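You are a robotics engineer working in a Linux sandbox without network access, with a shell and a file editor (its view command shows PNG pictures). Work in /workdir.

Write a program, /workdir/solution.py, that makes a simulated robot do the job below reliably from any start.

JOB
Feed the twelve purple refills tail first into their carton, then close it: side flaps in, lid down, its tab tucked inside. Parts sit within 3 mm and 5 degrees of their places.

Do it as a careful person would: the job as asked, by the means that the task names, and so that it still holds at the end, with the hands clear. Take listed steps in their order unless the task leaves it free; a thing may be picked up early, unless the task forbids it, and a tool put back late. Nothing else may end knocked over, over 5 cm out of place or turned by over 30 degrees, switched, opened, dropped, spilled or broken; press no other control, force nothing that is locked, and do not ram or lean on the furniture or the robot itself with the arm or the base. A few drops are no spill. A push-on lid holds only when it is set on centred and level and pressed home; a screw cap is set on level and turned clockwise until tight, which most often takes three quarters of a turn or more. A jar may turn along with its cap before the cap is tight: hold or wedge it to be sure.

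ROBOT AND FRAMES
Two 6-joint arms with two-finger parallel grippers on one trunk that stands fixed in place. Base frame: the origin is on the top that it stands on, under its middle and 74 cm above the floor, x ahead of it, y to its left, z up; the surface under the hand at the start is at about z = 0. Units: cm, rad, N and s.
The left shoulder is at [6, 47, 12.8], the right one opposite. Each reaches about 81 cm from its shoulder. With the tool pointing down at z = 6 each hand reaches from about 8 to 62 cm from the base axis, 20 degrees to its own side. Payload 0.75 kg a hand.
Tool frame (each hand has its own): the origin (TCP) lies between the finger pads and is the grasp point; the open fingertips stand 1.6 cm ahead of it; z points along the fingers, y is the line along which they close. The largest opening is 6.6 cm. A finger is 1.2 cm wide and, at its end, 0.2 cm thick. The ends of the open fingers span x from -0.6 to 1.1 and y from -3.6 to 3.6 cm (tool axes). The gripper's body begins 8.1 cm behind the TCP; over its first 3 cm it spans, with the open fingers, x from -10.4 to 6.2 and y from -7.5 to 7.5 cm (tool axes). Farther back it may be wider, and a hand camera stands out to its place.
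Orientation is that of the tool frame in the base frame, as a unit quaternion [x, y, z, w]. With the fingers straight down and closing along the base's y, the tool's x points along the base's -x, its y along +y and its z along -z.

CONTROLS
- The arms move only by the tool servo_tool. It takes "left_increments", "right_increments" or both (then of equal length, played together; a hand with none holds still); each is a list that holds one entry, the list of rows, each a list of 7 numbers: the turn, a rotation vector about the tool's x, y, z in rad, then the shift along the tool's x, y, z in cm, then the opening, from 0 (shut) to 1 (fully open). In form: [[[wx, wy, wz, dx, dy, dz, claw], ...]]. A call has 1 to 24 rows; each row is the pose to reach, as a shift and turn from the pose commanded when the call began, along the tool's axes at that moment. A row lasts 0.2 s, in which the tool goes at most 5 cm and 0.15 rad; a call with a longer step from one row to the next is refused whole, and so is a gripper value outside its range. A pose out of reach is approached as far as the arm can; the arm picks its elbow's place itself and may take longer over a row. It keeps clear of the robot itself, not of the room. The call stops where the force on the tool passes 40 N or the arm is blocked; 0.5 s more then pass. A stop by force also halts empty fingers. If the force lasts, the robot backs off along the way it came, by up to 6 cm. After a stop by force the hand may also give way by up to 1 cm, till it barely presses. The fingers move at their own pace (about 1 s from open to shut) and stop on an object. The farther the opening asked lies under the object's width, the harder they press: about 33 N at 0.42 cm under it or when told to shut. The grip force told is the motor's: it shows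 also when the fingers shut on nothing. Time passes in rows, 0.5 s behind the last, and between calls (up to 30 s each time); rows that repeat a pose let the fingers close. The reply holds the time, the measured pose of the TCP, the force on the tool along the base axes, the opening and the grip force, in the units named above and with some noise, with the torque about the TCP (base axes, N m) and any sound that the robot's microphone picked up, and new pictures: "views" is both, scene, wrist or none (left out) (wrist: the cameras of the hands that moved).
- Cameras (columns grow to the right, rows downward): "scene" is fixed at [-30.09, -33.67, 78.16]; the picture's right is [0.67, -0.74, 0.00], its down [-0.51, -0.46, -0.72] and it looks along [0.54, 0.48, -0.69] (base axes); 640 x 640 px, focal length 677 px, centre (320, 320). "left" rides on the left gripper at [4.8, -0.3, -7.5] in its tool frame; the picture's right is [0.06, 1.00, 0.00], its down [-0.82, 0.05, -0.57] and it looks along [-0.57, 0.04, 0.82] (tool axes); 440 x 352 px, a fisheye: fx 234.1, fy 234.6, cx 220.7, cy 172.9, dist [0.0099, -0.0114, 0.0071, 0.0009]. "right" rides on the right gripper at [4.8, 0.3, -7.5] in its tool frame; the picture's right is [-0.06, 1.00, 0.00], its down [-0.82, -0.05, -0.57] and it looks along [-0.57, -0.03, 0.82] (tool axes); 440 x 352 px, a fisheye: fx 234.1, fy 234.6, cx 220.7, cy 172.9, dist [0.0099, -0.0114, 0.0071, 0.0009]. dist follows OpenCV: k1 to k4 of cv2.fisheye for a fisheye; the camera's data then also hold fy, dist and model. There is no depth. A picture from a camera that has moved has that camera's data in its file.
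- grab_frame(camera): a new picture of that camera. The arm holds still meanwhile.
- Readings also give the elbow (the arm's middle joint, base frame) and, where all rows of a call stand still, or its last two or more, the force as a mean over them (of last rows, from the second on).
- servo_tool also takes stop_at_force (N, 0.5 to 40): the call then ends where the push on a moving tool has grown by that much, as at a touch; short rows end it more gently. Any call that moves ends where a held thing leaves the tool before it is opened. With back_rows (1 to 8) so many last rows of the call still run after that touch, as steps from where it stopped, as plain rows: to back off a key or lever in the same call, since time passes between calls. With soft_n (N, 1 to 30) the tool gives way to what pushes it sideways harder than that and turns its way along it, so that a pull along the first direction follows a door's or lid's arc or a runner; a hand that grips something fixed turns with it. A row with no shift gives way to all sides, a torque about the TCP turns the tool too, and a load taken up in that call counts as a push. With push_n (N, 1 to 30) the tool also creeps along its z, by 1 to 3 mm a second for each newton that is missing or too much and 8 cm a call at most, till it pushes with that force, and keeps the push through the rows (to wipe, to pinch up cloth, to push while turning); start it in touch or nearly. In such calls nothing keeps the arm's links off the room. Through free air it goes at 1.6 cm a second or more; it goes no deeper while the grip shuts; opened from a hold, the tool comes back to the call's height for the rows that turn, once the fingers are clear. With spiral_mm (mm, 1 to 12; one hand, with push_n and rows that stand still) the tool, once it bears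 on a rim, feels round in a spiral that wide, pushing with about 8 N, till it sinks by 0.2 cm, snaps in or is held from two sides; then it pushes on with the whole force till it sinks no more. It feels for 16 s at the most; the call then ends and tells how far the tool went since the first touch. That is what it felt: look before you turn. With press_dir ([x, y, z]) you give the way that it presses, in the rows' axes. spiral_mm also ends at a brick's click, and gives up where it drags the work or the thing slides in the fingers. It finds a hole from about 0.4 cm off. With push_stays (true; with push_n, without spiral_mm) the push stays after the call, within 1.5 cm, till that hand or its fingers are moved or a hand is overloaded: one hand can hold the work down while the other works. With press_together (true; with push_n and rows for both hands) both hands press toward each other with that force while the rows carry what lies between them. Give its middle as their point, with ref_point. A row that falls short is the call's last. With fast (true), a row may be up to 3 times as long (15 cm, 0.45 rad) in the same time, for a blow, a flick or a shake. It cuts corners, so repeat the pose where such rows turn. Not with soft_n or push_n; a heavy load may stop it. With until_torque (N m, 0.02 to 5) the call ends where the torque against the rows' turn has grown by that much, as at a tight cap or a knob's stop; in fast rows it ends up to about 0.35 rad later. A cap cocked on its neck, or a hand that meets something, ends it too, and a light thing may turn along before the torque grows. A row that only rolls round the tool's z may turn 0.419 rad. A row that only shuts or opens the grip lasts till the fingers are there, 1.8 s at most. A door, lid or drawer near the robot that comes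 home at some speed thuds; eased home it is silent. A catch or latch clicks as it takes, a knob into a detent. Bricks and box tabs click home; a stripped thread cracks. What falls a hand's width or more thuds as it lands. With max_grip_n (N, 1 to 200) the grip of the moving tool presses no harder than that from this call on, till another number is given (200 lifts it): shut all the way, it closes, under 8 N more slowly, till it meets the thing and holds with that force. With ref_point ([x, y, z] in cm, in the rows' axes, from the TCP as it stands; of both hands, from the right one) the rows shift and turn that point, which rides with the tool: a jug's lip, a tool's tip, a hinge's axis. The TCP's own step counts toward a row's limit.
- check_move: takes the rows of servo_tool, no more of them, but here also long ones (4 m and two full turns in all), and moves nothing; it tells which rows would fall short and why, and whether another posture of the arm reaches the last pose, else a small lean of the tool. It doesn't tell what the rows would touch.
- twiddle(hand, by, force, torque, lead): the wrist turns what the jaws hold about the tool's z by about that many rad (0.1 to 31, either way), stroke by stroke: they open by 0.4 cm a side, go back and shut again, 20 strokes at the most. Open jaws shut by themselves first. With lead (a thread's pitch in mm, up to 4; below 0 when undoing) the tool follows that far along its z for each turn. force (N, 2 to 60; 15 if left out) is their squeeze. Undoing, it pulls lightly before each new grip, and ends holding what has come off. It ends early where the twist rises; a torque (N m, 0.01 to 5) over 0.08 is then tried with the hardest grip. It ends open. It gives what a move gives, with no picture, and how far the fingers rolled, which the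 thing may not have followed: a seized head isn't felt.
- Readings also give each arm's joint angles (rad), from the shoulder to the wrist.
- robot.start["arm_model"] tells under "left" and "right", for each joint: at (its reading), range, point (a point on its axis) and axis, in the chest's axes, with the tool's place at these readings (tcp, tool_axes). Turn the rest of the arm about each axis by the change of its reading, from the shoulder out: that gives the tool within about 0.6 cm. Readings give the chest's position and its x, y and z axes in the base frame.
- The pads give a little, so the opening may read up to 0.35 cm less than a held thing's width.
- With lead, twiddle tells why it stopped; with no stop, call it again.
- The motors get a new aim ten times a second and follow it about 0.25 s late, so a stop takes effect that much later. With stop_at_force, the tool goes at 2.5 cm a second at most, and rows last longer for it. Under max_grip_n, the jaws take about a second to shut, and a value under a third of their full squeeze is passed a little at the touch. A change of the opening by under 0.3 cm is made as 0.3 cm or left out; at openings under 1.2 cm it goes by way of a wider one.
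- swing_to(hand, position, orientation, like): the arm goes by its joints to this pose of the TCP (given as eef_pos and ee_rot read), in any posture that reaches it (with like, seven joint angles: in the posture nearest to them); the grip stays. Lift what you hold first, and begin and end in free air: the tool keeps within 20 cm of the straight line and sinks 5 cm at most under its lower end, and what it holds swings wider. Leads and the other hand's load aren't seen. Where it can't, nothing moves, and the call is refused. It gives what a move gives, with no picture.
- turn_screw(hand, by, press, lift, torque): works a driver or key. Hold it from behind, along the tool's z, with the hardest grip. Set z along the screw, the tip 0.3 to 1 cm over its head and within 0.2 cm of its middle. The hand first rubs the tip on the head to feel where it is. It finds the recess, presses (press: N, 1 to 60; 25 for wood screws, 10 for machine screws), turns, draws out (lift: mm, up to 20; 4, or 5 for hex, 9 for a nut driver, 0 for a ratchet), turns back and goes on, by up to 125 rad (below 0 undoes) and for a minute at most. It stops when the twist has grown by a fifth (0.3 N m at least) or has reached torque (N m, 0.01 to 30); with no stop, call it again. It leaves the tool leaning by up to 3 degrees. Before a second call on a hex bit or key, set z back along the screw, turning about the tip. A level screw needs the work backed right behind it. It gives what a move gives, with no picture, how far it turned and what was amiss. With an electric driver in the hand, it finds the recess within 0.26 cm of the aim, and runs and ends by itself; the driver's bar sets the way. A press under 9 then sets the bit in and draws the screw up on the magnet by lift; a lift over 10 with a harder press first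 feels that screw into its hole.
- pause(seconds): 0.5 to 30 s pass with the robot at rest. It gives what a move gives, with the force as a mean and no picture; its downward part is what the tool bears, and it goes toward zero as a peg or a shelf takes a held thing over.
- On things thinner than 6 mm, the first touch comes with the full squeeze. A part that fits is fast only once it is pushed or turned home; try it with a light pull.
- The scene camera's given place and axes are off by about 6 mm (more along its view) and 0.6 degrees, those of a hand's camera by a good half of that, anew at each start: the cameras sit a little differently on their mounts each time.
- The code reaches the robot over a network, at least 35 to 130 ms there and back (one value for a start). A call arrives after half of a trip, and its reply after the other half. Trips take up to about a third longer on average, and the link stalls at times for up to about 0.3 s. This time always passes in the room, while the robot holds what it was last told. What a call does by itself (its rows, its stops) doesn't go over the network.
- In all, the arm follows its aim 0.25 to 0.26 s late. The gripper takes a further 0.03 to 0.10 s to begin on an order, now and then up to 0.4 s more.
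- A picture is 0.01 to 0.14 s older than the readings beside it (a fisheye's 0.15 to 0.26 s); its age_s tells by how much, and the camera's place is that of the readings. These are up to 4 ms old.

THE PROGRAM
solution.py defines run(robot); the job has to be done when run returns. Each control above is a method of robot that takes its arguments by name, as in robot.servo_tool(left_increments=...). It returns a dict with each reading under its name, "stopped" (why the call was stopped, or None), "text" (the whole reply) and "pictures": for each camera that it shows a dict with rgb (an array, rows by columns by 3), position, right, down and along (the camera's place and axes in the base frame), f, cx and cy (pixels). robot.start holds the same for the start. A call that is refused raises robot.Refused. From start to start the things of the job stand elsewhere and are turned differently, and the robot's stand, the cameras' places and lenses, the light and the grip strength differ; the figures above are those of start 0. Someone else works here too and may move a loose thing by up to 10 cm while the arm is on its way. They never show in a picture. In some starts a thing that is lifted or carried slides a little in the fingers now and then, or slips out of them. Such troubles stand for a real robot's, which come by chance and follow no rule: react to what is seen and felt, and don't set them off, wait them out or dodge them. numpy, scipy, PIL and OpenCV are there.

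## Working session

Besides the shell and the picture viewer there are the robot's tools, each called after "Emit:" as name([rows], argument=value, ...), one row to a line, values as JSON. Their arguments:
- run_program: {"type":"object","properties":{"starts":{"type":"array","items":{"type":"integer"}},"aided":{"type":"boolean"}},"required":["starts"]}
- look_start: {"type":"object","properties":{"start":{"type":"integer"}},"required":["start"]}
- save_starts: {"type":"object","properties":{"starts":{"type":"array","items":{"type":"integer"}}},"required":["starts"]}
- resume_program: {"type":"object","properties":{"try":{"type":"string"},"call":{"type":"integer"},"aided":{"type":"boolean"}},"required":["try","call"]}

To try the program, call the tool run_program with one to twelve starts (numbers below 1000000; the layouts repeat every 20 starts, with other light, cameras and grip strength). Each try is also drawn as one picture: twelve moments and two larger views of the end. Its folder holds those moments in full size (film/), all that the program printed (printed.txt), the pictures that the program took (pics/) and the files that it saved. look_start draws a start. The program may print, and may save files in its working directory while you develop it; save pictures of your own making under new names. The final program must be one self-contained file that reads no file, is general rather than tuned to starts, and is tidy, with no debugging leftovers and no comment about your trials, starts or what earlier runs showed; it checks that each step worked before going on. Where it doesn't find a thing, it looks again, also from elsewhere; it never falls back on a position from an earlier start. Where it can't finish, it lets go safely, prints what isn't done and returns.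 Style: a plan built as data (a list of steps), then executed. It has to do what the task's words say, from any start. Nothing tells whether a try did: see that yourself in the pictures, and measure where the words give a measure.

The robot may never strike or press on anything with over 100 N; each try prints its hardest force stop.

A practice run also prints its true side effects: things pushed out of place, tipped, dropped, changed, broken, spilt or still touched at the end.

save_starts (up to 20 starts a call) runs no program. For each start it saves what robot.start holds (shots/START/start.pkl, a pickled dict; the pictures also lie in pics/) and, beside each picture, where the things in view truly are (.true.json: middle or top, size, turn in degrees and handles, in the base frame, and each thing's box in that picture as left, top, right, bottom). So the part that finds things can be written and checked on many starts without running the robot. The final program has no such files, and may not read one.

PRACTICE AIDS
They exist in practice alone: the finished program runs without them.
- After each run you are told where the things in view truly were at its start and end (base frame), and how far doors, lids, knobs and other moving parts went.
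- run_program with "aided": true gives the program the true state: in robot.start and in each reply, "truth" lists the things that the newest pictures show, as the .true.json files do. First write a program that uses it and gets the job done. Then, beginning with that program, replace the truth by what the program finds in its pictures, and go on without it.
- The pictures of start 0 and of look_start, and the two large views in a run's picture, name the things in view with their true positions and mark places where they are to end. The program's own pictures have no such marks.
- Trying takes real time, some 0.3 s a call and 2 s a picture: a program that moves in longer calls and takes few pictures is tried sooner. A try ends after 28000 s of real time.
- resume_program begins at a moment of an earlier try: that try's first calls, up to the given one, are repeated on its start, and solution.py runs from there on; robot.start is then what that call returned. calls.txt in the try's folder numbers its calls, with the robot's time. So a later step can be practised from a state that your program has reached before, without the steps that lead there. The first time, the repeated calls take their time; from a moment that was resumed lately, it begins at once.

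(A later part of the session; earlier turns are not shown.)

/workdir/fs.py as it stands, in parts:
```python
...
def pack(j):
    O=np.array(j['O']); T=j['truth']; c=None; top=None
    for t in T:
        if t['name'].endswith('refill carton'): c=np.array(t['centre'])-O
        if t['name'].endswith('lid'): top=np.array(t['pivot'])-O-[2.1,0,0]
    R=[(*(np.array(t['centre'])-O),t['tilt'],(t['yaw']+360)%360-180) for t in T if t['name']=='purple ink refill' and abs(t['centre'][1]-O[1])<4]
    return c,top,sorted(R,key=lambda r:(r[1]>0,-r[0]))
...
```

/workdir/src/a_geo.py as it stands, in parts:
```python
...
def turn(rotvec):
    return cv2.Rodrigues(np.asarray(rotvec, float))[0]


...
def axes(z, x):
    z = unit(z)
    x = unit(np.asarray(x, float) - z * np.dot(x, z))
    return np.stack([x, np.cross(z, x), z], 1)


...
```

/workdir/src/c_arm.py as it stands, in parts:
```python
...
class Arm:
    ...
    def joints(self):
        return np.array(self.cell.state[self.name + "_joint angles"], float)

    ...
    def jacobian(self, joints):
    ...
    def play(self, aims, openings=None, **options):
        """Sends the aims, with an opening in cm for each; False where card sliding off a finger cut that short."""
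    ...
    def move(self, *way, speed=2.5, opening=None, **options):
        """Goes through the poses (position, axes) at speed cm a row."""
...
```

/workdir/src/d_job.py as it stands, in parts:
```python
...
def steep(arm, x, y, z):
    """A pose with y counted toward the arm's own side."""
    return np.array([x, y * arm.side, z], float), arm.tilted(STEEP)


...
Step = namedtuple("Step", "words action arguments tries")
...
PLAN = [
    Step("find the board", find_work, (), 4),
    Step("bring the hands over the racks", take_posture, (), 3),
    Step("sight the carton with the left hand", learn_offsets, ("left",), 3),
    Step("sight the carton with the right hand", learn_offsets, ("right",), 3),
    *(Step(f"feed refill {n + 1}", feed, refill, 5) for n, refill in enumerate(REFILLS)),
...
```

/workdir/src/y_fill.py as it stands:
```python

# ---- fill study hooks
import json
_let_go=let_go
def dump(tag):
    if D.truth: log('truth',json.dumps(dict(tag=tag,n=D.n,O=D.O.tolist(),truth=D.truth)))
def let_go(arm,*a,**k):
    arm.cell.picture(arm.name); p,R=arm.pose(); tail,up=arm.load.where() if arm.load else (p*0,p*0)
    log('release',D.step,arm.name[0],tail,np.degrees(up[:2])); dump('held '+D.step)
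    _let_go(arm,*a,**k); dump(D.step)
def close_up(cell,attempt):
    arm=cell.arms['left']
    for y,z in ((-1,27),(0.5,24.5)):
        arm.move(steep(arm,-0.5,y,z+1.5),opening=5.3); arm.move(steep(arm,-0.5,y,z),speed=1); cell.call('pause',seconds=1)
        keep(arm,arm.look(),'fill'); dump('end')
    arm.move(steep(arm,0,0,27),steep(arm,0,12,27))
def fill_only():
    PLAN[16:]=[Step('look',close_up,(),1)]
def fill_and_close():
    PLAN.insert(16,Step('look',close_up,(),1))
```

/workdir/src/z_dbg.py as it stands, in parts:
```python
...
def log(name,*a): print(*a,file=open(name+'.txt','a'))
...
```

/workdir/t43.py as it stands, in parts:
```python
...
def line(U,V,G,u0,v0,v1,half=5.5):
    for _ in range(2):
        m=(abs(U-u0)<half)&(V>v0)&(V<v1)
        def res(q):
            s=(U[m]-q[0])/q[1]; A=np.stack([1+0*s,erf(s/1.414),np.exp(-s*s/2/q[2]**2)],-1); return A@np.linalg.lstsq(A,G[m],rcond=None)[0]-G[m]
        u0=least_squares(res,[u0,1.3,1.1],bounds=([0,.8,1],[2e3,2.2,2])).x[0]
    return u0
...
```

Emit:
run_program(starts=[1021,1384,3013], aided=true)

```text
start 1021: the program ran to its end; ended at 566 s after 474 calls; force stops 0; side effects: none; picture: runs/072_start1021/film.png
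truly, at the start (base frame, cm): purple ink refill middle [14.8, 14.0, 10.3], turned 180.0 degrees; purple ink refill middle [22.8, 14.0, 10.3], turned 180.0 degrees; purple ink refill middle [14.8, 18.5, 10.3], turned 180.0 degrees; purple ink refill middle [22.8, 18.5, 10.3], turned 180.0 degrees; purple ink refill middle [14.8, 23.0, 10.3], turned 180.0 degrees; purple ink refill middle [22.8, 23.0, 10.3], turned 180.0 degrees; purple ink refill middle [14.8, -13.0, 10.3], turned 180.0 degrees; purple ink refill middle [22.8, -13.0, 10.3], turned 180.0 degrees; purple ink refill middle [14.8, -17.5, 10.3], turned 180.0 degrees; purple ink refill middle [22.8, -17.5, 10.3], turned 180.0 degrees; purple ink refill middle [14.8, -22.0, 10.3], turned 180.0 degrees; purple ink refill middle [22.8, -22.0, 10.3], turned 180.0 degrees; purple ink carton tuck tab middle [23.4, 0.5, 24.1], turned to 12.0 degrees (shut 100.0, open 0.0); purple ink carton lid middle [22.0, 0.5, 21.7], turned to 122.0 degrees (shut 0.0, open 150.0); purple ink carton left flap middle [19.0, 3.6, 21.1], turned to 112.0 degrees (shut 0.0, open 140.0); purple ink carton right flap middle [19.0, -2.7, 21.0], turned to 118.0 degrees (shut 0.0, open 140.0)
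truly, at the end (base frame, cm): purple ink refill middle [18.1, -0.5, 10.5], turned 172.0 degrees; purple ink refill middle [17.2, -0.6, 10.5], turned -180.0 degrees; purple ink refill middle [19.3, -0.7, 10.5], turned 177.0 degrees; purple ink refill middle [18.6, -0.7, 10.5], turned -177.0 degrees; purple ink refill middle [20.7, -0.7, 10.5], turned 179.0 degrees; purple ink refill middle [19.9, -0.7, 10.5], turned -179.0 degrees; purple ink refill middle [18.0, 1.8, 10.5], turned 177.0 degrees; purple ink refill middle [17.4, 1.7, 10.5], turned -174.0 degrees; purple ink refill middle [19.2, 1.7, 10.5], turned 177.0 degrees; purple ink refill middle [18.6, 1.8, 10.5], turned -174.0 degrees; purple ink refill middle [20.5, 1.7, 10.5], turned 180.0 degrees; purple ink refill middle [19.9, 1.8, 10.5], turned -177.0 degrees; purple ink carton left flap middle [18.9, 3.6, 21.1], turned to 112.1 degrees (shut 0.0, open 140.0); purple ink carton tuck tab middle [23.4, 0.5, 24.1], turned to 12.0 degrees (shut 100.0, open 0.0); purple ink carton lid middle [22.0, 0.5, 21.7], turned to 122.4 degrees (shut 0.0, open 150.0); purple ink carton right flap middle [18.9, -2.6, 21.0], turned to 118.1 degrees (shut 0.0, open 140.0)
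truly, parts that move: purple ink carton tuck tab turns from 100 (shut) to 0 (open) degrees: 12 at the start, 12 to 12 on the way, 12 at the end; purple ink carton lid turns from 0 (shut) to 150 (open) degrees: 122 at the start, 121.9 to 124.6 on the way, 122.4 at the end; purple ink carton left flap turns from 0 (shut) to 140 (open) degrees: 112 at the start, 112 to 112.1 on the way, 112.1 at the end; purple ink carton right flap turns from 0 (shut) to 140 (open) degrees: 118 at the start, 118 to 118.1 on the way, 118.1 at the end
Done: twelve refills are in the carton, and it is closed.
lef 112.1 lid 122.4 rig 118.1 tuc 12 [2. 0.]

start 1384: the program ran to its end; ended at 76 s after 61 calls; force stops 0; side effects: none; picture: runs/072_start1384/film.png
truly, at the start (base frame, cm): purple ink refill middle [14.8, 14.0, 10.3], turned -180.0 degrees; purple ink refill middle [22.8, 14.0, 10.3], turned -180.0 degrees; purple ink refill middle [14.8, 18.5, 10.3], turned -180.0 degrees; purple ink refill middle [22.8, 18.5, 10.3], turned -180.0 degrees; purple ink refill middle [14.8, 23.0, 10.3], turned -180.0 degrees; purple ink refill middle [22.8, 23.0, 10.3], turned -180.0 degrees; purple ink refill middle [14.8, -13.0, 10.3], turned -180.0 degrees; purple ink refill middle [22.8, -13.0, 10.3], turned -180.0 degrees; purple ink refill middle [14.8, -17.5, 10.3], turned -180.0 degrees; purple ink refill middle [22.8, -17.5, 10.3], turned -180.0 degrees; purple ink refill middle [14.8, -22.0, 10.3], turned -180.0 degrees; purple ink refill middle [22.8, -22.0, 10.3], turned -180.0 degrees; purple ink carton tuck tab middle [23.4, 0.5, 24.1], turned to 12.0 degrees (shut 100.0, open 0.0); purple ink carton lid middle [22.0, 0.5, 21.7], turned to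 122.0 degrees (shut 0.0, open 150.0); purple ink carton right flap middle [19.0, -2.7, 21.0], turned to 118.0 degrees (shut 0.0, open 140.0); purple ink carton left flap middle [18.9, 3.6, 21.1], turned to 112.0 degrees (shut 0.0, open 140.0)
truly, at the end (base frame, cm): purple ink refill middle [14.8, 14.0, 10.3], turned 115.0 degrees; purple ink refill middle [22.8, 14.0, 10.3], turned 115.0 degrees; purple ink refill middle [14.8, 18.5, 10.3], turned 115.0 degrees; purple ink refill middle [22.8, 18.5, 10.3], turned 115.0 degrees; purple ink refill middle [18.5, -0.8, 10.3], turned 0.0 degrees; purple ink refill middle [22.8, 23.0, 10.3], turned 115.0 degrees; purple ink refill middle [14.8, -13.0, 10.3], turned 115.0 degrees; purple ink refill middle [22.8, -13.0, 10.3], turned 115.0 degrees; purple ink refill middle [14.8, -17.5, 10.3], turned 115.0 degrees; purple ink refill middle [22.8, -17.5, 10.3], turned 115.0 degrees; purple ink refill middle [14.8, -22.0, 10.3], turned 115.0 degrees; purple ink refill middle [22.8, -22.0, 10.3], turned 115.0 degrees; purple ink carton left flap middle [18.9, 3.5, 21.1], turned to 112.0 degrees (shut 0.0, open 140.0); purple ink carton tuck tab middle [23.5, 0.4, 24.1], turned to 12.0 degrees (shut 100.0, open 0.0); purple ink carton lid middle [22.1, 0.4, 21.6], turned to 123.9 degrees (shut 0.0, open 150.0); purple ink carton right flap middle [18.9, -2.7, 21.0], turned to 118.0 degrees (shut 0.0, open 140.0)
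truly, parts that move: purple ink carton tuck tab turns from 100 (shut) to 0 (open) degrees: 12 at the start, 12 to 12 on the way, 12 at the end; purple ink carton lid turns from 0 (shut) to 150 (open) degrees: 122 at the start, 121.9 to 123.9 on the way, 123.9 at the end; purple ink carton right flap turns from 0 (shut) to 140 (open) degrees: 118 at the start, 118 to 118 on the way, 118 at the end; purple ink carton left flap turns from 0 (shut) to 140 (open) degrees: 112 at the start, 112 to 112 on the way, 112 at the end
toppled forward at feed refill 1

start 3013: the program ran to its end; ended at 452 s after 380 calls; force stops 0; side effects: dozen refill is still touched; picture: runs/072_start3013/film.png
truly, at the start (base frame, cm): purple ink refill middle [14.8, 9.0, 10.3], turned 180.0 degrees; purple ink refill middle [22.8, 9.0, 10.3], turned 180.0 degrees; purple ink refill middle [14.8, 13.5, 10.3], turned 180.0 degrees; purple ink refill middle [22.8, 13.5, 10.3], turned 180.0 degrees; purple ink refill middle [14.8, 18.0, 10.3], turned 180.0 degrees; purple ink refill middle [22.8, 18.0, 10.3], turned 180.0 degrees; purple ink refill middle [14.8, -18.0, 10.3], turned 180.0 degrees; purple ink refill middle [22.8, -18.0, 10.3], turned 180.0 degrees; purple ink refill middle [14.8, -22.5, 10.3], turned 180.0 degrees; purple ink refill middle [22.8, -22.5, 10.3], turned 180.0 degrees; purple ink refill middle [14.8, -27.0, 10.3], turned 180.0 degrees; purple ink refill middle [22.8, -27.0, 10.3], turned 180.0 degrees; purple ink carton tuck tab middle [23.4, -4.5, 24.1], turned to 12.0 degrees (shut 100.0, open 0.0); purple ink carton right flap middle [19.0, -7.7, 21.0], turned to 118.0 degrees (shut 0.0, open 140.0); purple ink carton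 lid middle [22.0, -4.5, 21.7], turned to 122.0 degrees (shut 0.0, open 150.0); purple ink carton left flap middle [19.0, -1.4, 21.1], turned to 112.0 degrees (shut 0.0, open 140.0)
truly, at the end (base frame, cm): purple ink refill middle [18.2, -5.8, 10.5], turned -179.0 degrees; purple ink refill middle [22.8, 9.0, 10.3], turned 180.0 degrees; purple ink refill middle [19.3, -5.8, 10.5], turned 179.0 degrees; purple ink refill middle [18.6, -5.8, 10.5], turned -179.0 degrees; purple ink refill middle [20.7, -5.8, 10.5], turned 179.0 degrees; purple ink refill middle [19.9, -5.8, 10.5], turned -176.0 degrees; purple ink refill middle [16.7, -3.6, 31.6], turned -95.0 degrees; purple ink refill middle [22.8, -18.0, 10.3], turned 180.0 degrees; purple ink refill middle [19.4, -3.4, 10.5], turned 172.0 degrees; purple ink refill middle [18.8, -3.3, 10.5], turned -179.0 degrees; purple ink refill middle [20.5, -3.3, 10.5], turned 178.0 degrees; purple ink refill middle [20.0, -3.3, 10.5], turned -177.0 degrees; purple ink carton tuck tab middle [23.5, -4.5, 24.1], turned to 12.0 degrees (shut 100.0, open 0.0); purple ink carton lid middle [22.1, -4.5, 21.7], turned to 122.7 degrees (shut 0.0, open 150.0); purple ink carton left flap middle [19.0, -1.5, 21.1], turned to 112.1 degrees (shut 0.0, open 140.0); purple ink carton right flap middle [19.0, -7.7, 21.0], turned to 118.1 degrees (shut 0.0, open 140.0)
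truly, parts that move: purple ink carton tuck tab turns from 100 (shut) to 0 (open) degrees: 12 at the start, 12 to 12 on the way, 12 at the end; purple ink carton right flap turns from 0 (shut) to 140 (open) degrees: 118 at the start, 118 to 118.1 on the way, 118.1 at the end; purple ink carton lid turns from 0 (shut) to 150 (open) degrees: 122 at the start, 121.8 to 124.1 on the way, 122.7 at the end; purple ink carton left flap turns from 0 (shut) to 140 (open) degrees: 112 at the start, 112 to 112.1 on the way, 112.1 at the end
feed refill 10: the refill's tail has caught at the mouth
Not done: feed refill 10; feed refill 11; feed refill 12; look
lef 112.1 lid 122.8 rig 118.1 tuc 12 [ 2.1 -0.1]
```

```bash
cd /workdir; python3 fs.py steps runs/072_start1021 runs/072_start3013; python3 fs.py held runs/072_start1021 runs/072_start1384 runs/072_start3013| grep -E 'held|start'; cat runs/072_start3013/carry.txt
```

```text
072_start1021
  1  t-0.1,-0.1 L 1.6,1.3|91-180 R 
  2  t-0.1,0.1 L 1.9,1.2|88+0 R 1.6,1.2|87-5
  3  t-0.1,0.1 L 1.7,1.2|+5 R 1.2,1.2|+177 0.8,1.3|+177
  4  t-0.1,-0.1 L 1.8,1.3|88+0 1.0,1.3|87+4 R 1.6,1.1|88-1 1.2,1.2|88+0
  5  t-0.1,-0.1 L 1.9,1.3|89-1 1.0,1.3|88+1 0.6,1.3|88+0 R 1.7,1.1|88-1 1.2,1.2|88+1
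  6  t-0.0,0.1 L 1.9,1.2|89-1 1.1,1.2|88+1 0.6,1.2|88-1 R 1.7,1.3|88-1 1.2,1.3|88+2 0.4,1.2|87+0
  7  t-0.0,0.1 L 1.9,1.2|89-1 1.1,1.2|88+1 0.6,1.2|88-1 R 1.7,1.3|88-1 1.2,1.3|88+2 0.4,1.2|87+0 -0.1,1.2|87+0
  8  t-0.0,0.0 L 1.9,1.2|89+0 1.1,1.2|88+2 0.7,1.2|88+0 -0.3,1.3|87+1 R 1.7,1.2|88+0 1.2,1.3|88+3 0.4,1.2|87+1 -0.1,1.2|87+1
  9  t-0.0,0.0 L 2.0,1.3|89-1 1.2,1.3|88+2 0.7,1.3|88-1 -0.2,1.3|88+4 -0.7,1.0|87+4 R 1.8,1.1|88+0 1.2,1.2|88+3 0.4,1.1|88+0 -0.1,1.2|88+6
  10  t-0.0,0.1 L 2.0,1.2|89-1 1.2,1.2|88+1 0.7,1.2|88-2 -0.1,1.2|87+4 -0.6,0.9|87+3 R 1.8,1.2|88-1 1.3,1.3|88+3 0.5,1.2|88-1 0.0,1.3|88+5 -1.0,1.2|87-1
  11  t-0.1,0.1 L 1.9,1.2|89-1 1.1,1.2|88+2 0.6,1.2|88-2 -0.2,1.1|87+5 -0.7,1.0|87-1 R 1.7,1.3|88-1 1.1,1.3|88+3 0.4,1.2|87-2 -0.1,1.3|87+5 -1.0,1.2|87+0 -1.4,1.1|87+0
  12  t-0.1,0.0 L 1.9,1.2|89-1 1.1,1.2|88+1 0.5,1.2|88-3 -0.2,1.2|87+3 -0.7,1.0|87-8 -1.6,1.1|87+0 R 1.7,1.2|88+0 1.1,1.3|88+3 0.4,1.2|88-3 -0.2,1.3|88+6 -0.8,1.3|87-3 -1.4,1.2|87+6
  end  t-0.1,0.0 L 1.9,1.2|89-1 1.1,1.2|88+1 0.5,1.2|88-3 -0.2,1.2|87+3 -0.7,1.0|87-8 -1.6,1.1|87+0 R 1.7,1.2|88+0 1.1,1.3|88+3 0.4,1.2|88-3 -0.2,1.3|88+6 -0.8,1.3|87-3 -1.4,1.2|87+6
  end  t-0.1,0.0 L 1.9,1.2|89-1 1.1,1.2|88+1 0.5,1.2|88-3 -0.2,1.2|87+3 -0.7,1.0|87-8 -1.6,1.1|87+0 R 1.7,1.2|88+0 1.1,1.3|88+3 0.4,1.2|88-3 -0.2,1.3|88+6 -0.8,1.3|87-3 -1.4,1.2|87+6
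072_start3013
  1  t-0.1,-0.1 L 1.8,1.3|88+0 R 
  2  t-0.0,0.1 L 1.9,1.1|88+0 R 1.6,1.3|87+0
  3  t-0.0,0.1 L 1.9,1.1|88+0 R 1.6,1.3|87+0 1.2,1.3|87+0
  4  t-0.0,0.0 L 1.9,1.2|88+0 1.0,1.2|87+3 R 1.6,1.3|87+0 1.2,1.2|87+1
  5  t-0.0,0.0 L 1.9,1.2|88+0 1.0,1.3|87+4 0.6,1.3|87+3 R 1.6,1.2|87+1 1.2,1.2|87+2
  6  t-0.1,0.1 L 1.9,1.1|88+0 1.0,1.2|87+3 0.6,1.2|87+2 R 1.6,1.3|87+0 1.2,1.3|87+1 0.3,1.2|86-4
  7  t-0.0,0.1 L 1.9,1.1|88+0 1.0,1.2|87+2 0.5,1.2|87+0 R 1.6,1.3|88+0 1.2,1.3|88+2 0.4,1.3|87-7 -0.1,1.2|87-1
  8  t-0.0,-0.1 L 1.9,1.3|88-1 1.1,1.3|87+2 0.5,1.3|87-2 -0.3,1.3|87+0 R 1.7,1.2|88+0 1.2,1.1|88+3 0.5,1.1|87-8 0.0,1.1|87+1
  9  t-0.0,-0.1 L 1.9,1.3|88-1 1.1,1.3|87+2 0.5,1.3|87-2 -0.3,1.3|87+0 -0.8,1.3|88+0 R 1.7,1.2|88+0 1.2,1.1|88+3 0.5,1.1|87-8 0.0,1.1|87+1
072_start1021
   held l [ 1.46 -1.15  4.33] [1.48 0.05] ['1.7,-1.2,13.3|89+2']
   held r [1.17 1.19 4.42] [ 1.5  -0.17] ['1.3,1.3,13.3|88-8']
   held r [0.82 1.26 3.74] [ 1.67 -0.48] ['1.1,1.2,12.7|88-18']
   held l [ 0.54 -1.24  3.81] [1.42 0.62] ['0.8,-1.2,12.8|88+18']
   held l [ 0.18 -1.16  3.4 ] [1.55 0.34] ['0.4,-1.2,12.4|88+14']
   held r [-0.1   1.2   3.02] [ 1.59 -0.19] ['0.2,1.2,12.0|88-2']
   held r [-0.55  1.24  3.18] [ 1.53 -0.52] ['-0.3,1.1,12.2|88-21']
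   held l [-0.79 -1.21  3.19] [1.83 0.34] ['-0.5,-1.2,12.2|88+8']
   held l [-1.22 -1.13  3.01] [1.78 0.07] ['-0.9,-1.1,12.0|88-2']
   held r [-1.45  1.22  3.06] [ 1.78 -0.39] ['-1.2,1.1,12.0|88-14']
   held r [-1.78  1.17  3.55] [1.6  0.18] ['-1.6,1.1,12.5|88+15']
   held l [-2.08 -1.17  3.46] [1.73 0.12] ['-1.9,-1.1,12.5|88-5']
072_start1384
   held l [ 1.39 -1.18  4.41] [1.57 0.1 ] ['1.7,-1.3,13.4|88+13']
072_start3013
   held l [ 1.46 -1.17  4.19] [1.54 0.05] ['1.7,-1.2,13.1|89-8']
   held r [1.2  1.28 4.43] [ 1.5  -0.36] ['1.4,1.3,13.4|88-2']
   held r [0.78 1.15 3.73] [ 1.55 -0.12] ['1.0,1.3,12.6|88-13']
   held l [ 0.54 -1.22  3.77] [1.96 0.12] ['0.8,-1.2,12.7|88+8']
   held l [ 0.16 -1.21  3.28] [1.75 0.16] ['0.5,-1.2,12.2|88+13']
   held r [-0.14  1.18  3.16] [ 1.66 -0.1 ] ['0.1,1.2,12.1|88+3']
   held r [-0.51  1.23  3.02] [ 1.77 -0.22] ['-0.3,1.2,12.0|88-2']
   held l [-0.82 -1.26  3.36] [1.73 0.31] ['-0.5,-1.3,12.2|88+18']
   held l [-1.2  -1.25  3.33] [1.6  0.22] ['-1.0,-1.3,12.3|88+23']
feed refill 1 l 22.5 22.7 21.3 18.4
feed refill 2 r 23.1 22.3 21.6 20.9 20.9 21.1 20.9 18.3
feed refill 3 r 22.6 22.7 21.6 20.8 18.1
feed refill 4 l 22.6 22.6 21.3 20.9 18.2
feed refill 5 l 22.9 22.3 21.4 20.9 18.4
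feed refill 6 r 23.0 22.5 21.6 20.9 20.9 18.3
feed refill 7 r 22.7 22.6 21.6 20.9 18.3
feed refill 8 l 22.6 22.8 21.4 20.8 18.3
feed refill 9 l 22.8 22.6 21.3 18.5
feed refill 10 r 22.7 22.7 21.6 21.0 20.9 20.8 19.9 19.8
```

```bash
cd /workdir; cat > fl.py <<'E'
import sys,json,numpy as np
from fs import pack,fmt
for d in sys.argv[2:]:
    J=[json.loads(l) for l in open(d+'/truth.txt')]; rel=[l.split(' ',3)[3].strip() for l in open(d+'/release.txt')]
    for n in map(int,sys.argv[1].split(',')):
        o=[]
        for j in J:
            if j['tag'] in('held feed refill %d'%n,'feed refill %d'%n):
                lid=[t for t in j['truth'] if t['name'].endswith('lid')]
                R=pack(j)[2]; r=min(R,key=lambda r:r[0]-100*(r[2]>11)) if R else None
                o.append('lid %s %s | %s'%(lid[0]['now'] if lid else '',np.round(np.array(lid[0]['pivot'])-j['O'],1)[:2] if lid else '', '%.1f,%.1f,%.1f|%d%+d'%r if r else ''))
        if o: print(d[5:],n,rel[n-1] if n<=len(rel) else '',' -> '.join(o))
E
python3 fl.py 1 runs/0{49,5[2-9],67,72}_*; grep -n "" runs/072_start3013/calls.txt | tail -14 | cut -c1-200; tail -5 runs/072_start3013/locate.txt; tail -3 runs/072_start3013/held.txt
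```

```text
049_start3013 1 l [ 0.96 -1.28  5.82] [2.14 0.22] lid 121.8 [ 2.1 -0.1] | 1.3,-1.4,14.6|88-4 -> lid 122.2 [ 2.1 -0.1] | 1.7,-0.8,10.5|86+0
049_start3136 1 l [ 0.99 -1.22  5.6 ] [2.14 0.2 ] lid 121.9 [2.1 0. ] | 1.3,-1.3,14.5|88+6 -> lid 122.5 [2. 0.] | 1.2,-1.3,10.5|90+178
052_start1021 1 l [ 1.84 -1.12  5.53] [0.26 0.02] lid 121.8 [ 2.2 -0.1] | 1.9,-1.2,14.5|90+14 -> lid 125.3 [ 2.  -0.1] | -0.2,-1.2,10.3|103-180
052_start1384 1 l [ 1.95 -1.42  5.66] [-0.04  0.45] lid 123.9 [ 2.2 -0.1] | 2.0,-1.3,14.6|90-155 -> lid 126.6 [ 2.  -0.1] | 1.8,-1.3,10.5|91-176
052_start3013 1 l [ 1.86 -1.2   5.66] [0.04 0.23] lid 122.4 [ 2.1 -0.1] | 1.8,-1.3,14.6|90+70 -> lid 123.9 [ 2.  -0.1] | -0.3,-1.3,10.3|103+179
367:367 435.4 s servo_tool
368:368 437.6 s servo_tool
369:369 438.8 s servo_tool
370:370 438.8 s grab_frame
371:371 439.5 s grab_frame
372:372 440.9 s servo_tool
373:373 441.9 s servo_tool
374:374 442.8 s servo_tool
375:375 444.8 s servo_tool
376:376 446.2 s servo_tool
377:377 447.8 s servo_tool
378:378 449.1 s servo_tool
379:379 450.3 s servo_tool
380:380 451.7 s servo_tool
[347] l feed refill 9  [-0.92 -0.58 21.25] jump [ 0.02 -0.01 -0.  ] [-0. -0.  0.]
[355] l feed refill 9  [-0.01 -0.19 26.  ] jump [-0.01  0.01  0.  ] [ 0.  0. -0.]
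[360] r feed refill 10  [ -3.93 -13.71  22.37] jump [ 0.06  0.01 -0.01] [ 0.  -0.  -0.1]
[364] r feed refill 10  [ -4.02 -14.08  19.31] jump [ 0.03  0.02 -0.  ] [-0.   0.  -0.1]
[371] r feed refill 10  [-1.84  0.12 39.5 ] jump [ 0.01  0.01 -0.01] [-0.   0.1  0. ]
306 feed refill 8 l mouth [-0.07 -0.1  -0.28] 90 w 0.06 33N
341 feed refill 9 l mouth [-0.01 -0.12 -0.23] 90 w 0.06 32N
371 feed refill 10 r mouth [-0.11  0.04 -0.14] 89 w 0.06 32NTraceback (most recent call last):
  File "/workdir/fl.py", line 4, in <module>
    J=[json.loads(l) for l in open(d+'/truth.txt')]; rel=[l.split(' ',3)[3].strip() for l in open(d+'/release.txt')]
                              ~~~~^^^^^^^^^^^^^^^^
FileNotFoundError: [Errno 2] No such file or directory: 'runs/053_start3013/truth.txt'
```

```bash
cd /workdir; python3 fl.py 1 runs/05[4789]_* runs/067_* runs/072_* 2>&1 | cut -c1-200; cat runs/072_start3013/held.txt | cut -c1-70; cat runs/072_start1021/held.txt | cut -c1-70
```

```text
054_start1021 1 l [ 1.49 -1.22  6.15] [2.02 0.09] lid 121.5 [ 2.2 -0.1] | 1.8,-1.2,15.2|88-7 -> lid 122.8 [ 2.  -0.1] | 1.8,-1.2,10.5|88+0
054_start3013 1 l [ 1.53 -1.22  6.38] [2.22 0.22] lid 121.8 [ 2.2 -0.1] | 1.9,-1.3,15.1|88+13 -> lid 123.6 [ 2.1 -0.1] | 1.7,-1.3,10.5|87-1
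057_start1021 1 l [ 1.43 -1.27  4.54] [1.55 0.53] lid 121.9 [ 2.1 -0.1] | 1.8,-1.2,13.5|88+12 -> lid 123.1 [ 2.1 -0.1] | 1.7,-1.3,10.5|87+1
057_start1384 1 l [ 1.35 -1.24  4.8 ] [1.88 0.65] lid 121.8 [ 2.1 -0.1] | 1.7,-1.2,13.7|88+25 -> lid 121.9 [ 2.1 -0.1] | 1.5,-1.3,10.5|90+0
057_start3013 1 l [ 1.41 -1.25  4.74] [1.33 0.36] lid 121.8 [ 2.1 -0.1] | 1.6,-1.2,13.7|89+3 -> lid 122.6 [ 2.1 -0.1] | 1.9,-1.3,10.5|88+0
058_start1021 1 l [ 2.03 -1.36  4.22] [0.08 0.15] lid 121.7 [ 2.2 -0.1] | 2.1,-1.3,13.3|90-16 -> lid 125.2 [ 2.  -0.1] | -0.3,-1.3,10.3|102-180
058_start1384 1 l [ 1.67 -1.45  4.28] [0.54 0.21] lid 121.9 [ 2.1 -0.1] | 1.7,-1.4,13.2|89-17 -> lid 124.2 [ 2.  -0.1] | -0.2,-1.3,10.3|103-180
058_start3013 1 l [ 1.68 -1.44  4.06] [0.23 0.69] lid 121.8 [ 2.1 -0.1] | 1.7,-1.3,13.0|90+92 -> lid 123.5 [ 2.  -0.1] | -0.3,-1.2,10.3|103-180
059_start1021 1 l [ 1.66 -1.28  4.94] [0.63 0.05] lid 121.8 [ 2.1 -0.1] | 1.8,-1.3,13.9|89-14 -> lid 122.5 [ 2.1 -0.1] | 1.9,-1.3,10.5|88-1
059_start1626 1 l [ 1.72 -1.32  5.14] [0.8  0.84] lid 121.7 [ 2.2 -0.1] | 1.9,-1.2,14.1|89+20 -> lid 121.8 [ 2.1 -0.1] | -0.2,-1.0,10.3|102+174
059_start3013 1 l [ 1.62 -1.09  4.42] [ 0.74 -0.07] lid 122.0 [ 2.1 -0.1] | 1.6,-1.1,13.3|89-19 -> lid 122.7 [ 2.1 -0.1] | 1.9,-1.1,10.5|88+0
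067_start1021 1 l [ 1.45 -1.28  4.43] [1.87 0.31] lid 121.8 [ 2.2 -0.1] | 1.8,-1.3,13.5|88+1 -> lid 125.2 [ 2.  -0.1] | 1.7,-1.3,10.5|89+0
067_start1384 1 l [ 1.46 -1.14  4.23] [1.75 0.23] lid 121.8 [2.1 0. ] | 1.8,-1.2,13.1|88+21 -> lid 123.3 [2. 0.] | 1.8,-1.3,10.5|88-1
072_start1021 1 l [ 1.46 -1.15  4.33] [1.48 0.05] lid 121.9 [ 2.1 -0.1] | 1.7,-1.2,13.3|89+2 -> lid 124.6 [ 2.  -0.1] | 1.6,-1.3,10.5|91-180
072_start1384 1 l [ 1.39 -1.18  4.41] [1.57 0.1 ] lid 121.9 [ 2.1 -0.1] | 1.7,-1.3,13.4|88+13 -> lid 123.9 [ 2.  -0.1] | -0.3,-1.3,10.3|103-180
072_start3013 1 l [ 1.46 -1.17  4.19] [1.54 0.05] lid 123.0 [ 2.  -0.1] | 1.7,-1.2,13.1|89-8 -> lid 123.8 [ 2.  -0.1] | 1.8,-1.3,10.5|88+0
41 feed refill 1 l mouth [-0.04 -0.15 -0.25] 90 w 0.09 33N
83 feed refill 2 r mouth [-0.1   0.13 -0.17] 90 w 0.06 33N
130 feed refill 3 r mouth [-0.06  0.14 -0.14] 89 w 0.06 33N
163 feed refill 4 l mouth [-0.05 -0.06 -0.27] 90 w 0.03 33N
192 feed refill 5 l mouth [-0.06 -0.02 -0.23] 90 w 0.06 33N
222 feed refill 6 r mouth [-0.11  0.03 -0.16] 90 w 0.09 33N
265 feed refill 7 r mouth [-0.05  0.03 -0.11] 90 w 0.09 33N
306 feed refill 8 l mouth [-0.07 -0.1  -0.28] 90 w 0.06 33N
341 feed refill 9 l mouth [-0.01 -0.12 -0.23] 90 w 0.06 32N
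371 feed refill 10 r mouth [-0.11  0.04 -0.14] 89 w 0.06 32N
41 feed refill 1 l mouth [ 0.03 -0.06 -0.16] 90 w 0.09 34N
75 feed refill 2 r mouth [ 0.01  0.08 -0.17] 90 w 0.06 33N
112 feed refill 3 r mouth [-0.04  0.07 -0.11] 89 w 0.09 33N
149 feed refill 4 l mouth [-0.01 -0.01 -0.11] 90 w 0.06 33N
186 feed refill 5 l mouth [ 0.01 -0.08 -0.15] 90 w 0.06 33N
223 feed refill 6 r mouth [-0.03  0.   -0.09] 90 w 0.06 33N
261 feed refill 7 r mouth [-0.09  0.03 -0.07] 89 w 0.06 33N
293 feed refill 8 l mouth [ 0.09 -0.09 -0.14] 90 w 0.09 33N
327 feed refill 9 l mouth [-0.02 -0.05 -0.13] 90 w 0.06 33N
371 feed refill 10 r mouth [-0.11  0.08 -0.18] 89 w 0.06 32N
404 feed refill 11 r mouth [-0.07  0.09 -0.12] 89 w 0.06 33N
441 feed refill 12 l mouth [ 0.06  0.07 -0.02] 90 w 0.06 33N
```

```bash
cd /workdir; awk '{printf "%s%s", ($4==0? "\n"$3": ":" | "), substr($0,index($0,"["))}' runs/072_start1021/creep.txt | sed 's/  */ /g; s/\[ /[/g; s/0\././g'; echo; grep -A3 "^[0-9]" /dev/null; sed -n 1,40p runs/072_start1021/locate.txt | cut -c1-100 | sed -n 8,30p
```

```text
1: [.31 .07 -.11] | [.09 -.04 -.01]
1: [.34 -.04 -.01] | [.45 -.24 -.04] | [.39 -.14 -.08] | [.15 -.12 -.06] | [-. -.06 . ] | [-.01 -.05 . ]
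2: [.31 .04 -.04] | [.27 .35 -.1 ] | [.11 .14 -.04] | [.01 .22 .01] | [-.03 .15 .03] | [-.09 .01 .03]
2: [.16 .01 .03] | [.19 -. -.07] | [.02 .01 -. ]
3: [.3 .12 -.06] | [.06 .2 .02] | [.13 .16 -.05] | [-. .19 .02] | [.05 .1 -.02] | [-.08 -.07 .04]
3: [.17 -.07 .04] | [.16 -.05 -.04] | [.06 -.07 -.01] | [-.06 -.02 -.02] | [-.03 -.06 -.04]
4: [.47 .12 -.1 ] | [.6 .11 -.12] | [.45 .07 -.04] | [.24 .03 .01] | [-. -.05 .05]
4: [.25 -.05 .05] | [-. -.06 .09] | [.13 -.13 -.06] | [.07 -.03 -.05] | [.06 -.02 -.05] | [-. .04 .07]
5: [.17 .01 -.02] | [-.05 .01 .01]
5: [.2 .01 .01] | [.28 .01 -.11] | [.07 -.14 -.01] | [-.25 .03 .11] | [-.19 .07 .02] | [-.14 .06 . ] | [.18 -.07 -.11] | [.08 -.13 -.04] | [.07 -.2 -.03] | [-.04 -.04 .04]
6: [.28 .22 -.05] | [.14 .05 -.04]
6: [.39 .05 -.04] | [.24 .14 -.04] | [.12 .19 -.01] | [-.01 .12 .01] | [.07 -.01 -.07] | [-.08 -.15 .02] | [-.17 -.08 .06] | [-.22 -.14 .08] | [-.23 -.05 .05] | [.07 -.12 -.12] | [.05 .05 -.09] | [-.03 .16 .02] | [-.02 .15 .02] | [-.02 . .03]
7: [.21 .05 -.01] | [.23 .18 -.05] | [.07 .24 -.05] | [.19 .08 -.09] | [-.05 -.05 -.01]
7: [.2 -.05 -.01] | [.03 -.04 .05]
8: [.3 -.05 -.02] | [.31 -.08 -.02] | [.12 -.06 .04]
8: [.37 -.06 .04] | [.29 -.04 -.04] | [.2 -.02 -.05] | [.01 .01 -.04]
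9: [.17 -.07 -.06] | [.09 -.12 -.02] | [-.03 -.08 .02]
9: [.22 -.08 .02] | [.24 -.03 .01] | [.26 -.05 -.03] | [.11 -.03 -.03] | [.09 -.02 -.03] | [-.05 -. -.02] | [-.05 .02 -.02] | [-.05 .03 -.02] | [-.11 .05 .03] | [-.12 .04 .04] | [-.11 .06 .03] | [-.12 .14 .1 ] | [.1 .16 -.02] | [.2 .06 -.06] | [.03 -.1 .03] | [.11 -.06 -.03]
10: [-.06 .02 .14] | [-.04 -.01 .11] | [.13 -.05 .02]
10: [.38 -.05 .02] | [.43 -.09 -.07] | [.35 -.15 -.05] | [.23 -.06 -.01] | [.07 -.06 -.02] | [.02 -.02 -.02]
11: [-.24 .28 .01] | [-.16 .42 -.03] | [.03 .21 -.11] | [.07 .18 -.06] | [.08 .18 -.03] | [.03 .07 .01]
11: [.23 .07 .01] | [.14 -.28 .05] | [.07 -.19 .08] | [.18 -.2 -.05] | [.01 -.1 .03] | [-.11 -.06 .07] | [-.04 .03 .03]
12: [-.09 -.13 -.01] | [-.06 .12 -.04] | [-.14 .01 .05]
12: [-.2 .01 .05] | [-.22 -.04 .06] | [.08 . -.07] | [.14 .08 -.08] | [.03 -.1 -.02] | [-.12 -.1 .05] | [-.01 -.03 -.01]
[26] r sight the carton with the right hand  [-0.78  1.28 38.59] jump [ 0.17 -0.07  0.1 ] [ 0.  -0.4
[30] l feed refill 1  [-4.05 23.11 22.34] jump [ 0.01  0.01 -0.06] [ 0.3 -0.1  0.2]
[34] l feed refill 1  [-4.11 22.85 19.02] jump [-0.04 -0.09  0.05] [-0.1  0.  -0.1]
[41] l feed refill 1  [-0.29 -0.48 39.18] jump [-0.02 -0.01 -0.  ] [ 0.   0.1 -0.1]
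[47] l feed refill 1  [ 1.24 -0.32 23.1 ] jump [0.01 0.01 0.03] [-0.1  0.1 -0.1]
[49] l feed refill 1  [ 1.47 -0.81 22.09] jump [ 0.02 -0.   -0.01] [0.  0.  0.1]
[60] l feed refill 1  [ 0.1  -0.16 26.29] jump [ 0.03 -0.   -0.03] [-0. -0.  0.]
[65] r feed refill 2  [ -3.89 -22.81  22.63] jump [-0.03  0.14  0.11] [ 0.2 -0.1 -0.1]
[68] r feed refill 2  [ -4.   -23.09  19.14] jump [-0.08  0.07  0.03] [-0.1 -0.1  0.1]
[75] r feed refill 2  [-0.28  0.19 39.27] jump [-0.01  0.01 -0.01] [-0.1  0.   0. ]
[84] r feed refill 2  [ 0.82  0.14 23.19] jump [-0.14  0.03 -0.03] [-0.1  0.1 -0. ]
[86] r feed refill 2  [ 1.14  0.48 22.06] jump [-0.03  0.01 -0.  ] [ 0.  -0.   0.1]
[98] r feed refill 2  [ 0.05  0.14 26.32] jump [0.02 0.02 0.  ] [-0.  -0.1  0. ]
[102] r feed refill 3  [  3.96 -23.11  22.62] jump [-0.15  0.11 -0.06] [-0.1  0.5  0.3]
[105] r feed refill 3  [  3.97 -23.08  19.14] jump [-0.01  0.02  0.04] [-0.   0.1  0.1]
[112] r feed refill 3  [-0.37  0.24 39.25] jump [-0.01  0.01 -0.  ] [-0.  0.  0.]
[117] r feed refill 3  [ 0.58  0.1  22.33] jump [-0.02  0.    0.  ] [ 0. -0.  0.]
[119] r feed refill 3  [ 0.78  0.43 21.32] jump [-0.04  0.01  0.  ] [0. 0. 0.]
[133] r feed refill 3  [ 0.26 -0.   26.06] jump [0.03 0.01 0.01] [ 0. -0.  0.]
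[138] l feed refill 4  [ 4.02 22.91 22.51] jump [ 0.1  -0.07  0.11] [-0.3 -0.1  0.1]
[142] l feed refill 4  [ 4.09 23.11 19.17] jump [-0.02  0.    0.03] [ 0.  -0.   0.1]
[149] l feed refill 4  [-0.13 -0.24 39.42] jump [ 0.01 -0.01 -0.01] [ 0.  -0.1  0. ]
[153] l feed refill 4  [ 0.36 -0.16 22.49] jump [-0.02  0.   -0.01] [ 0.  0. -0.]
```

```bash
cd /workdir; ./st.sh 059_start1021 4; cat > src/e51.py <<'E'
def sweep(cell,attempt,hand):
    arm=cell.arms[hand]
    arm.move(steep(arm,0,10,29),steep(arm,-0.5,0,25),opening=0); arm.move(steep(arm,0,-0.5,23.5),speed=.5)
    J=arm.jacobian(arm.joints()); log('sweep',json.dumps(dict(hand=hand,J=J.tolist(),axes=cell.axes.tolist())))
    p0,R0=arm.aim; q=-arm.slack.copy(); 
    def go(tag):
        s=J@q; arm.play([(p0+s[:3],turn(s[3:])@R0,arm.slack)]*2); st=cell.state
        log('sweep',json.dumps(dict(tag=tag,q=q.tolist(),p=list(st[hand+'_eef_pos']),r=list(st[hand+'_ee_rot']),j=list(st[hand+'_joint angles']),t=st['clock'])))
    go(-1); go(-1)
    for j in range(6):
        d=0.001*(1.5 if j==1 else 1)
        for s in [1]*10+[-1]*20+[1]*14:
            q[j]+=s*d; go(j)
        q[j]-=4*d; go(j)
    arm.move(steep(arm,0,0,27),steep(arm,0,22,28))
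PLAN[4:]=[Step('sweep',sweep,('left',),1)]
E
./mk.sh a_geo.py b_board.py c_arm.py d_job.py z_dbg.py y_fill.py s_state.py e51.py
```

```text
/workdir/runs/059_start1021/state_4_27.txt
```

Emit:
resume_program(try="059_start1021", call=27, aided=true)

```text
start 1021: the program ran to its end; ended at 307 s after 275 calls; force stops 0; side effects: none; picture: runs/073_start1021/film.png
truly, at the start (base frame, cm): purple ink refill middle [14.8, 14.0, 10.3], turned 180.0 degrees; purple ink refill middle [22.8, 14.0, 10.3], turned 180.0 degrees; purple ink refill middle [14.8, 18.5, 10.3], turned 180.0 degrees; purple ink refill middle [22.8, 18.5, 10.3], turned 180.0 degrees; purple ink refill middle [14.8, 23.0, 10.3], turned 180.0 degrees; purple ink refill middle [22.8, 23.0, 10.3], turned 180.0 degrees; purple ink refill middle [14.8, -13.0, 10.3], turned 180.0 degrees; purple ink refill middle [22.8, -13.0, 10.3], turned 180.0 degrees; purple ink refill middle [14.8, -17.5, 10.3], turned 180.0 degrees; purple ink refill middle [22.8, -17.5, 10.3], turned 180.0 degrees; purple ink refill middle [14.8, -22.0, 10.3], turned 180.0 degrees; purple ink refill middle [22.8, -22.0, 10.3], turned 180.0 degrees; purple ink carton tuck tab middle [23.4, 0.5, 24.1], turned to 12.0 degrees (shut 100.0, open 0.0); purple ink carton lid middle [22.0, 0.5, 21.7], turned to 122.0 degrees (shut 0.0, open 150.0); purple ink carton left flap middle [19.0, 3.6, 21.1], turned to 112.0 degrees (shut 0.0, open 140.0); purple ink carton right flap middle [19.0, -2.7, 21.0], turned to 118.0 degrees (shut 0.0, open 140.0)
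truly, at the end (base frame, cm): purple ink refill middle [14.8, 14.0, 10.3], turned 180.0 degrees; purple ink refill middle [22.8, 14.0, 10.3], turned 180.0 degrees; purple ink refill middle [14.8, 18.5, 10.3], turned 180.0 degrees; purple ink refill middle [22.8, 18.5, 10.3], turned 180.0 degrees; purple ink refill middle [14.8, 23.0, 10.3], turned 180.0 degrees; purple ink refill middle [22.8, 23.0, 10.3], turned 180.0 degrees; purple ink refill middle [14.8, -13.0, 10.3], turned 180.0 degrees; purple ink refill middle [22.8, -13.0, 10.3], turned 180.0 degrees; purple ink refill middle [14.8, -17.5, 10.3], turned 180.0 degrees; purple ink refill middle [22.8, -17.5, 10.3], turned 180.0 degrees; purple ink refill middle [14.8, -22.0, 10.3], turned 180.0 degrees; purple ink refill middle [22.8, -22.0, 10.3], turned 180.0 degrees; purple ink carton left flap middle [19.0, 3.6, 21.1], turned to 112.0 degrees (shut 0.0, open 140.0); purple ink carton tuck tab middle [23.4, 0.5, 24.1], turned to 12.0 degrees (shut 100.0, open 0.0); purple ink carton lid middle [22.0, 0.5, 21.7], turned to 122.0 degrees (shut 0.0, open 150.0); purple ink carton right flap middle [19.0, -2.7, 21.0], turned to 118.0 degrees (shut 0.0, open 140.0)
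truly, parts that move: purple ink carton tuck tab turns from 100 (shut) to 0 (open) degrees: 12 at the start, 12 to 12 on the way, 12 at the end; purple ink carton lid turns from 0 (shut) to 150 (open) degrees: 122 at the start, 122 to 122 on the way, 122 at the end; purple ink carton left flap turns from 0 (shut) to 140 (open) degrees: 112 at the start, 112 to 112 on the way, 112 at the end; purple ink carton right flap turns from 0 (shut) to 140 (open) degrees: 118 at the start, 118 to 118 on the way, 118 at the end
Done: twelve refills are in the carton, and it is closed.
```

```bash
cd /workdir; cat > sw.py <<'E'
import json,sys,numpy as np,cv2
from scipy.spatial.transform import Rotation as Ro
np.set_printoptions(precision=2,suppress=True,linewidth=200)
L=[json.loads(l) for l in open(sys.argv[1]+'/sweep.txt')]; J=np.array(L[0]['J']); L=L[1:]
print(J); print(L[0])
j=np.array([l['j'] for l in L])[:,[0,1,3,4,5,6]]; q=np.array([l['q'] for l in L])
j=(j-j[0])*1e3; q=(q-q[0])*1e3
im=np.full((6*150,1400,3),255,np.uint8)
for k in range(6):
    y=lambda v:int(k*150+75-v*4); cv2.line(im,(0,y(0)),(1400,y(0)),(200,200,200))
    for i in range(len(L)-1):
        cv2.line(im,(i*5,y(q[i,k])),(i*5+5,y(q[i+1,k])),(255,0,0)); cv2.line(im,(i*5,y(j[i,k])),(i*5+5,y(j[i+1,k])),(0,0,255),2)
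cv2.imwrite('v/a.png',im)
E
python3 sw.py runs/073_start1021
```

```text
[[-47.68   3.71  -6.09 -12.43  -8.96  -0.01]
 [-12.35 -10.67  17.52  -4.83  13.25  -0.  ]
 [ -0.   -49.09 -42.42   3.97 -11.96   0.  ]
 [  0.     0.94   0.94  -0.33   0.89  -0.02]
 [  0.     0.33   0.33   0.94   0.35   0.66]
 [ -1.     0.    -0.     0.12  -0.28   0.75]]
{'tag': -1, 'q': [0.004, -0.008, -0.0055, -0.0035, 0.0035, 0.0035], 'p': [18.33, -0.62, 24.06], 'r': [-0.646, 0.677, -0.262, -0.237], 'j': [1.236, 0.024, 0.0, 1.667, 0.291, 0.773, 2.621], 't': 39.0}
```

View /workdir/v/a.png

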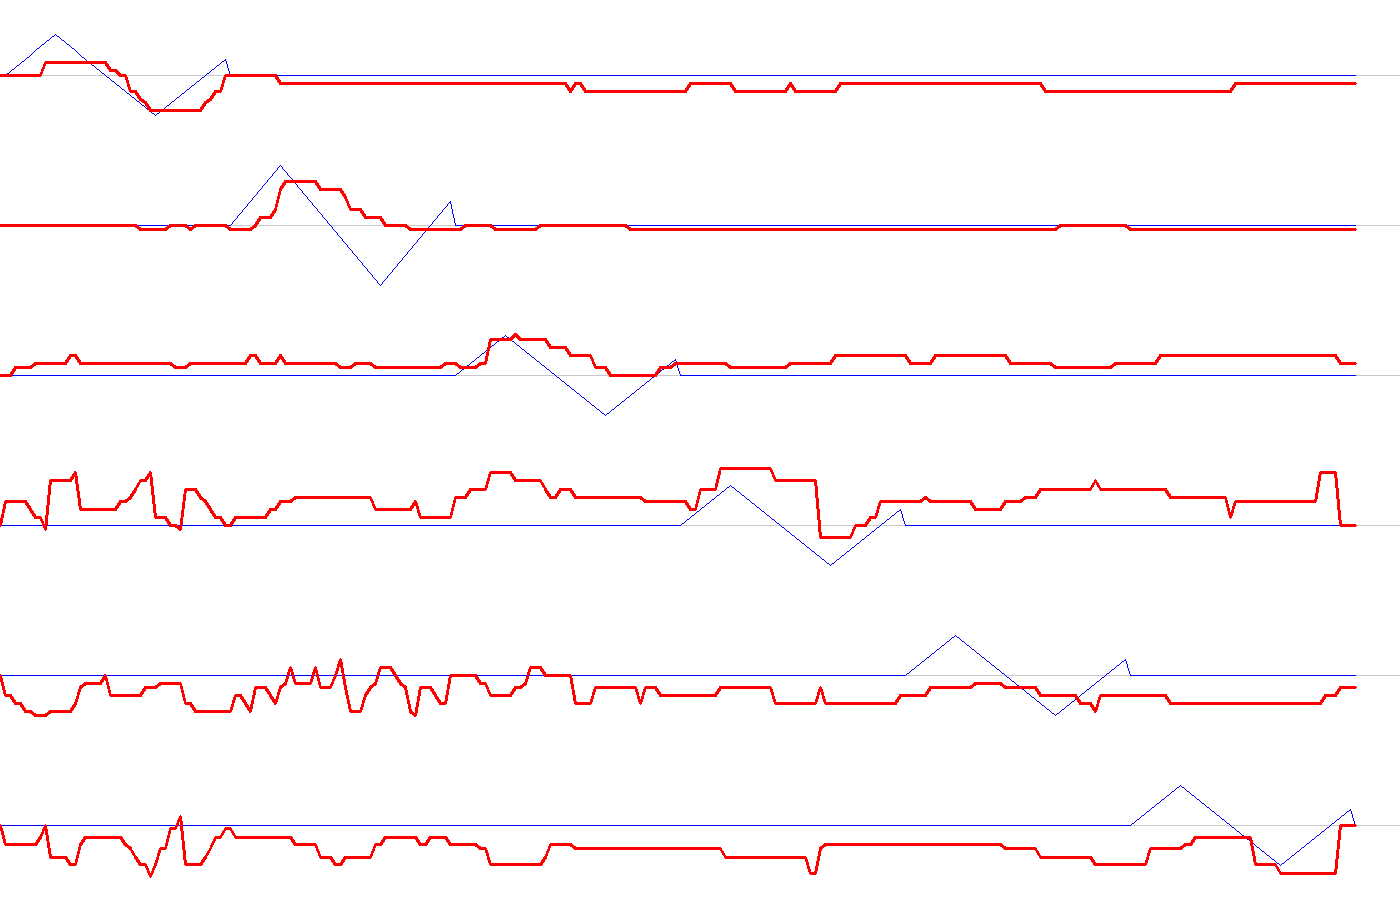

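```bash
cd /workdir; cat >> sw.py <<'E'
p=np.array([l['p'] for l in L]); R=Ro.from_quat([l['r'] for l in L]); w=(R*R[0].inv()).as_rotvec()
m=np.c_[p-p[0],w]; c=q@J.T*1e-3
ext=lambda m:np.c_[m[:,:3],m[:,3:5]*17,m[:,0]-17*m[:,4],m[:,1]+17*m[:,3]]
m,c=ext(m),ext(c)
im=np.full((7*140,1400,3),255,np.uint8)
for k in range(7):
    y=lambda v:int(k*140+70-v*100); cv2.line(im,(0,y(0)),(1400,y(0)),(200,200,200)); cv2.putText(im,'x y z 17wx 17wy tailx taily'.split()[k],(1300,k*140+20),0,.6,(0,0,0))
    for i in range(len(L)-1):
        cv2.line(im,(i*5,y(c[i,k])),(i*5+5,y(c[i+1,k])),(255,0,0)); cv2.line(im,(i*5,y(m[i,k])),(i*5+5,y(m[i+1,k])),(0,0,255),2)
cv2.imwrite('v/a.png',im)
print(j[:47].T.astype(int))
E
python3 sw.py runs/073_start1021 | tail -7
```

```text
{'tag': -1, 'q': [0.004, -0.008, -0.0055, -0.0035, 0.0035, 0.0035], 'p': [18.33, -0.62, 24.06], 'r': [-0.646, 0.677, -0.262, -0.237], 'j': [1.236, 0.024, 0.0, 1.667, 0.291, 0.773, 2.621], 't': 39.0}
[[  0   0   0   0   0   0   0   0   0   3   3   3   3   3   3   3   3   3   3   3   3   3   1   1   0   0  -4  -4  -6  -6  -8  -8  -8  -8  -8  -8  -8  -8  -8  -8  -8  -6  -6  -4  -4   0   0]
 [  0   0   0   0   0   0   0   0   0   0   0   0   0   0   0   0   0   0   0   0   0   0   0   0   0   0   0   0  -1  -1  -1  -1  -1  -1   0   0   0   0  -1   0   0   0   0   0   0   0  -1]
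 [  0   0   0   2   2   2   2   2   2   2   2   2   2   2   4   4   2   2   2   2   2   2   2   2   2   2   2   2   2   2   2   2   2   2   2   2   2   2   2   2   2   2   2   2   2   2   2]
 [  0   6   6   6   6   6   4   2   2  -1  11  11  11  11  11  13   4   4   4   4   4   4   4   4   6   6   7   9  11  11  13   2   2   2   0   0  -1   9   9   9   7   6   4   2   2   0   0]
 [  0  -5  -5  -7  -7  -9  -9 -10 -10 -10  -9  -9  -9  -9  -9  -7  -3  -2  -2  -2  -2   0  -5  -5  -5  -5  -5  -5  -5  -3  -3  -3  -2  -2  -2  -2  -2  -7  -7  -9  -9  -9  -9  -9  -9  -9  -9]
 [  0  -4  -4  -4  -4  -4  -4  -4  -3   0  -8  -8  -8  -8  -9  -9  -4  -3  -3  -3  -3  -3  -3  -3  -3  -4  -5  -8  -9  -9 -12  -9  -5  -5   0   0   2  -9  -9  -9  -9  -8  -5  -3  -3   0   0]]
```

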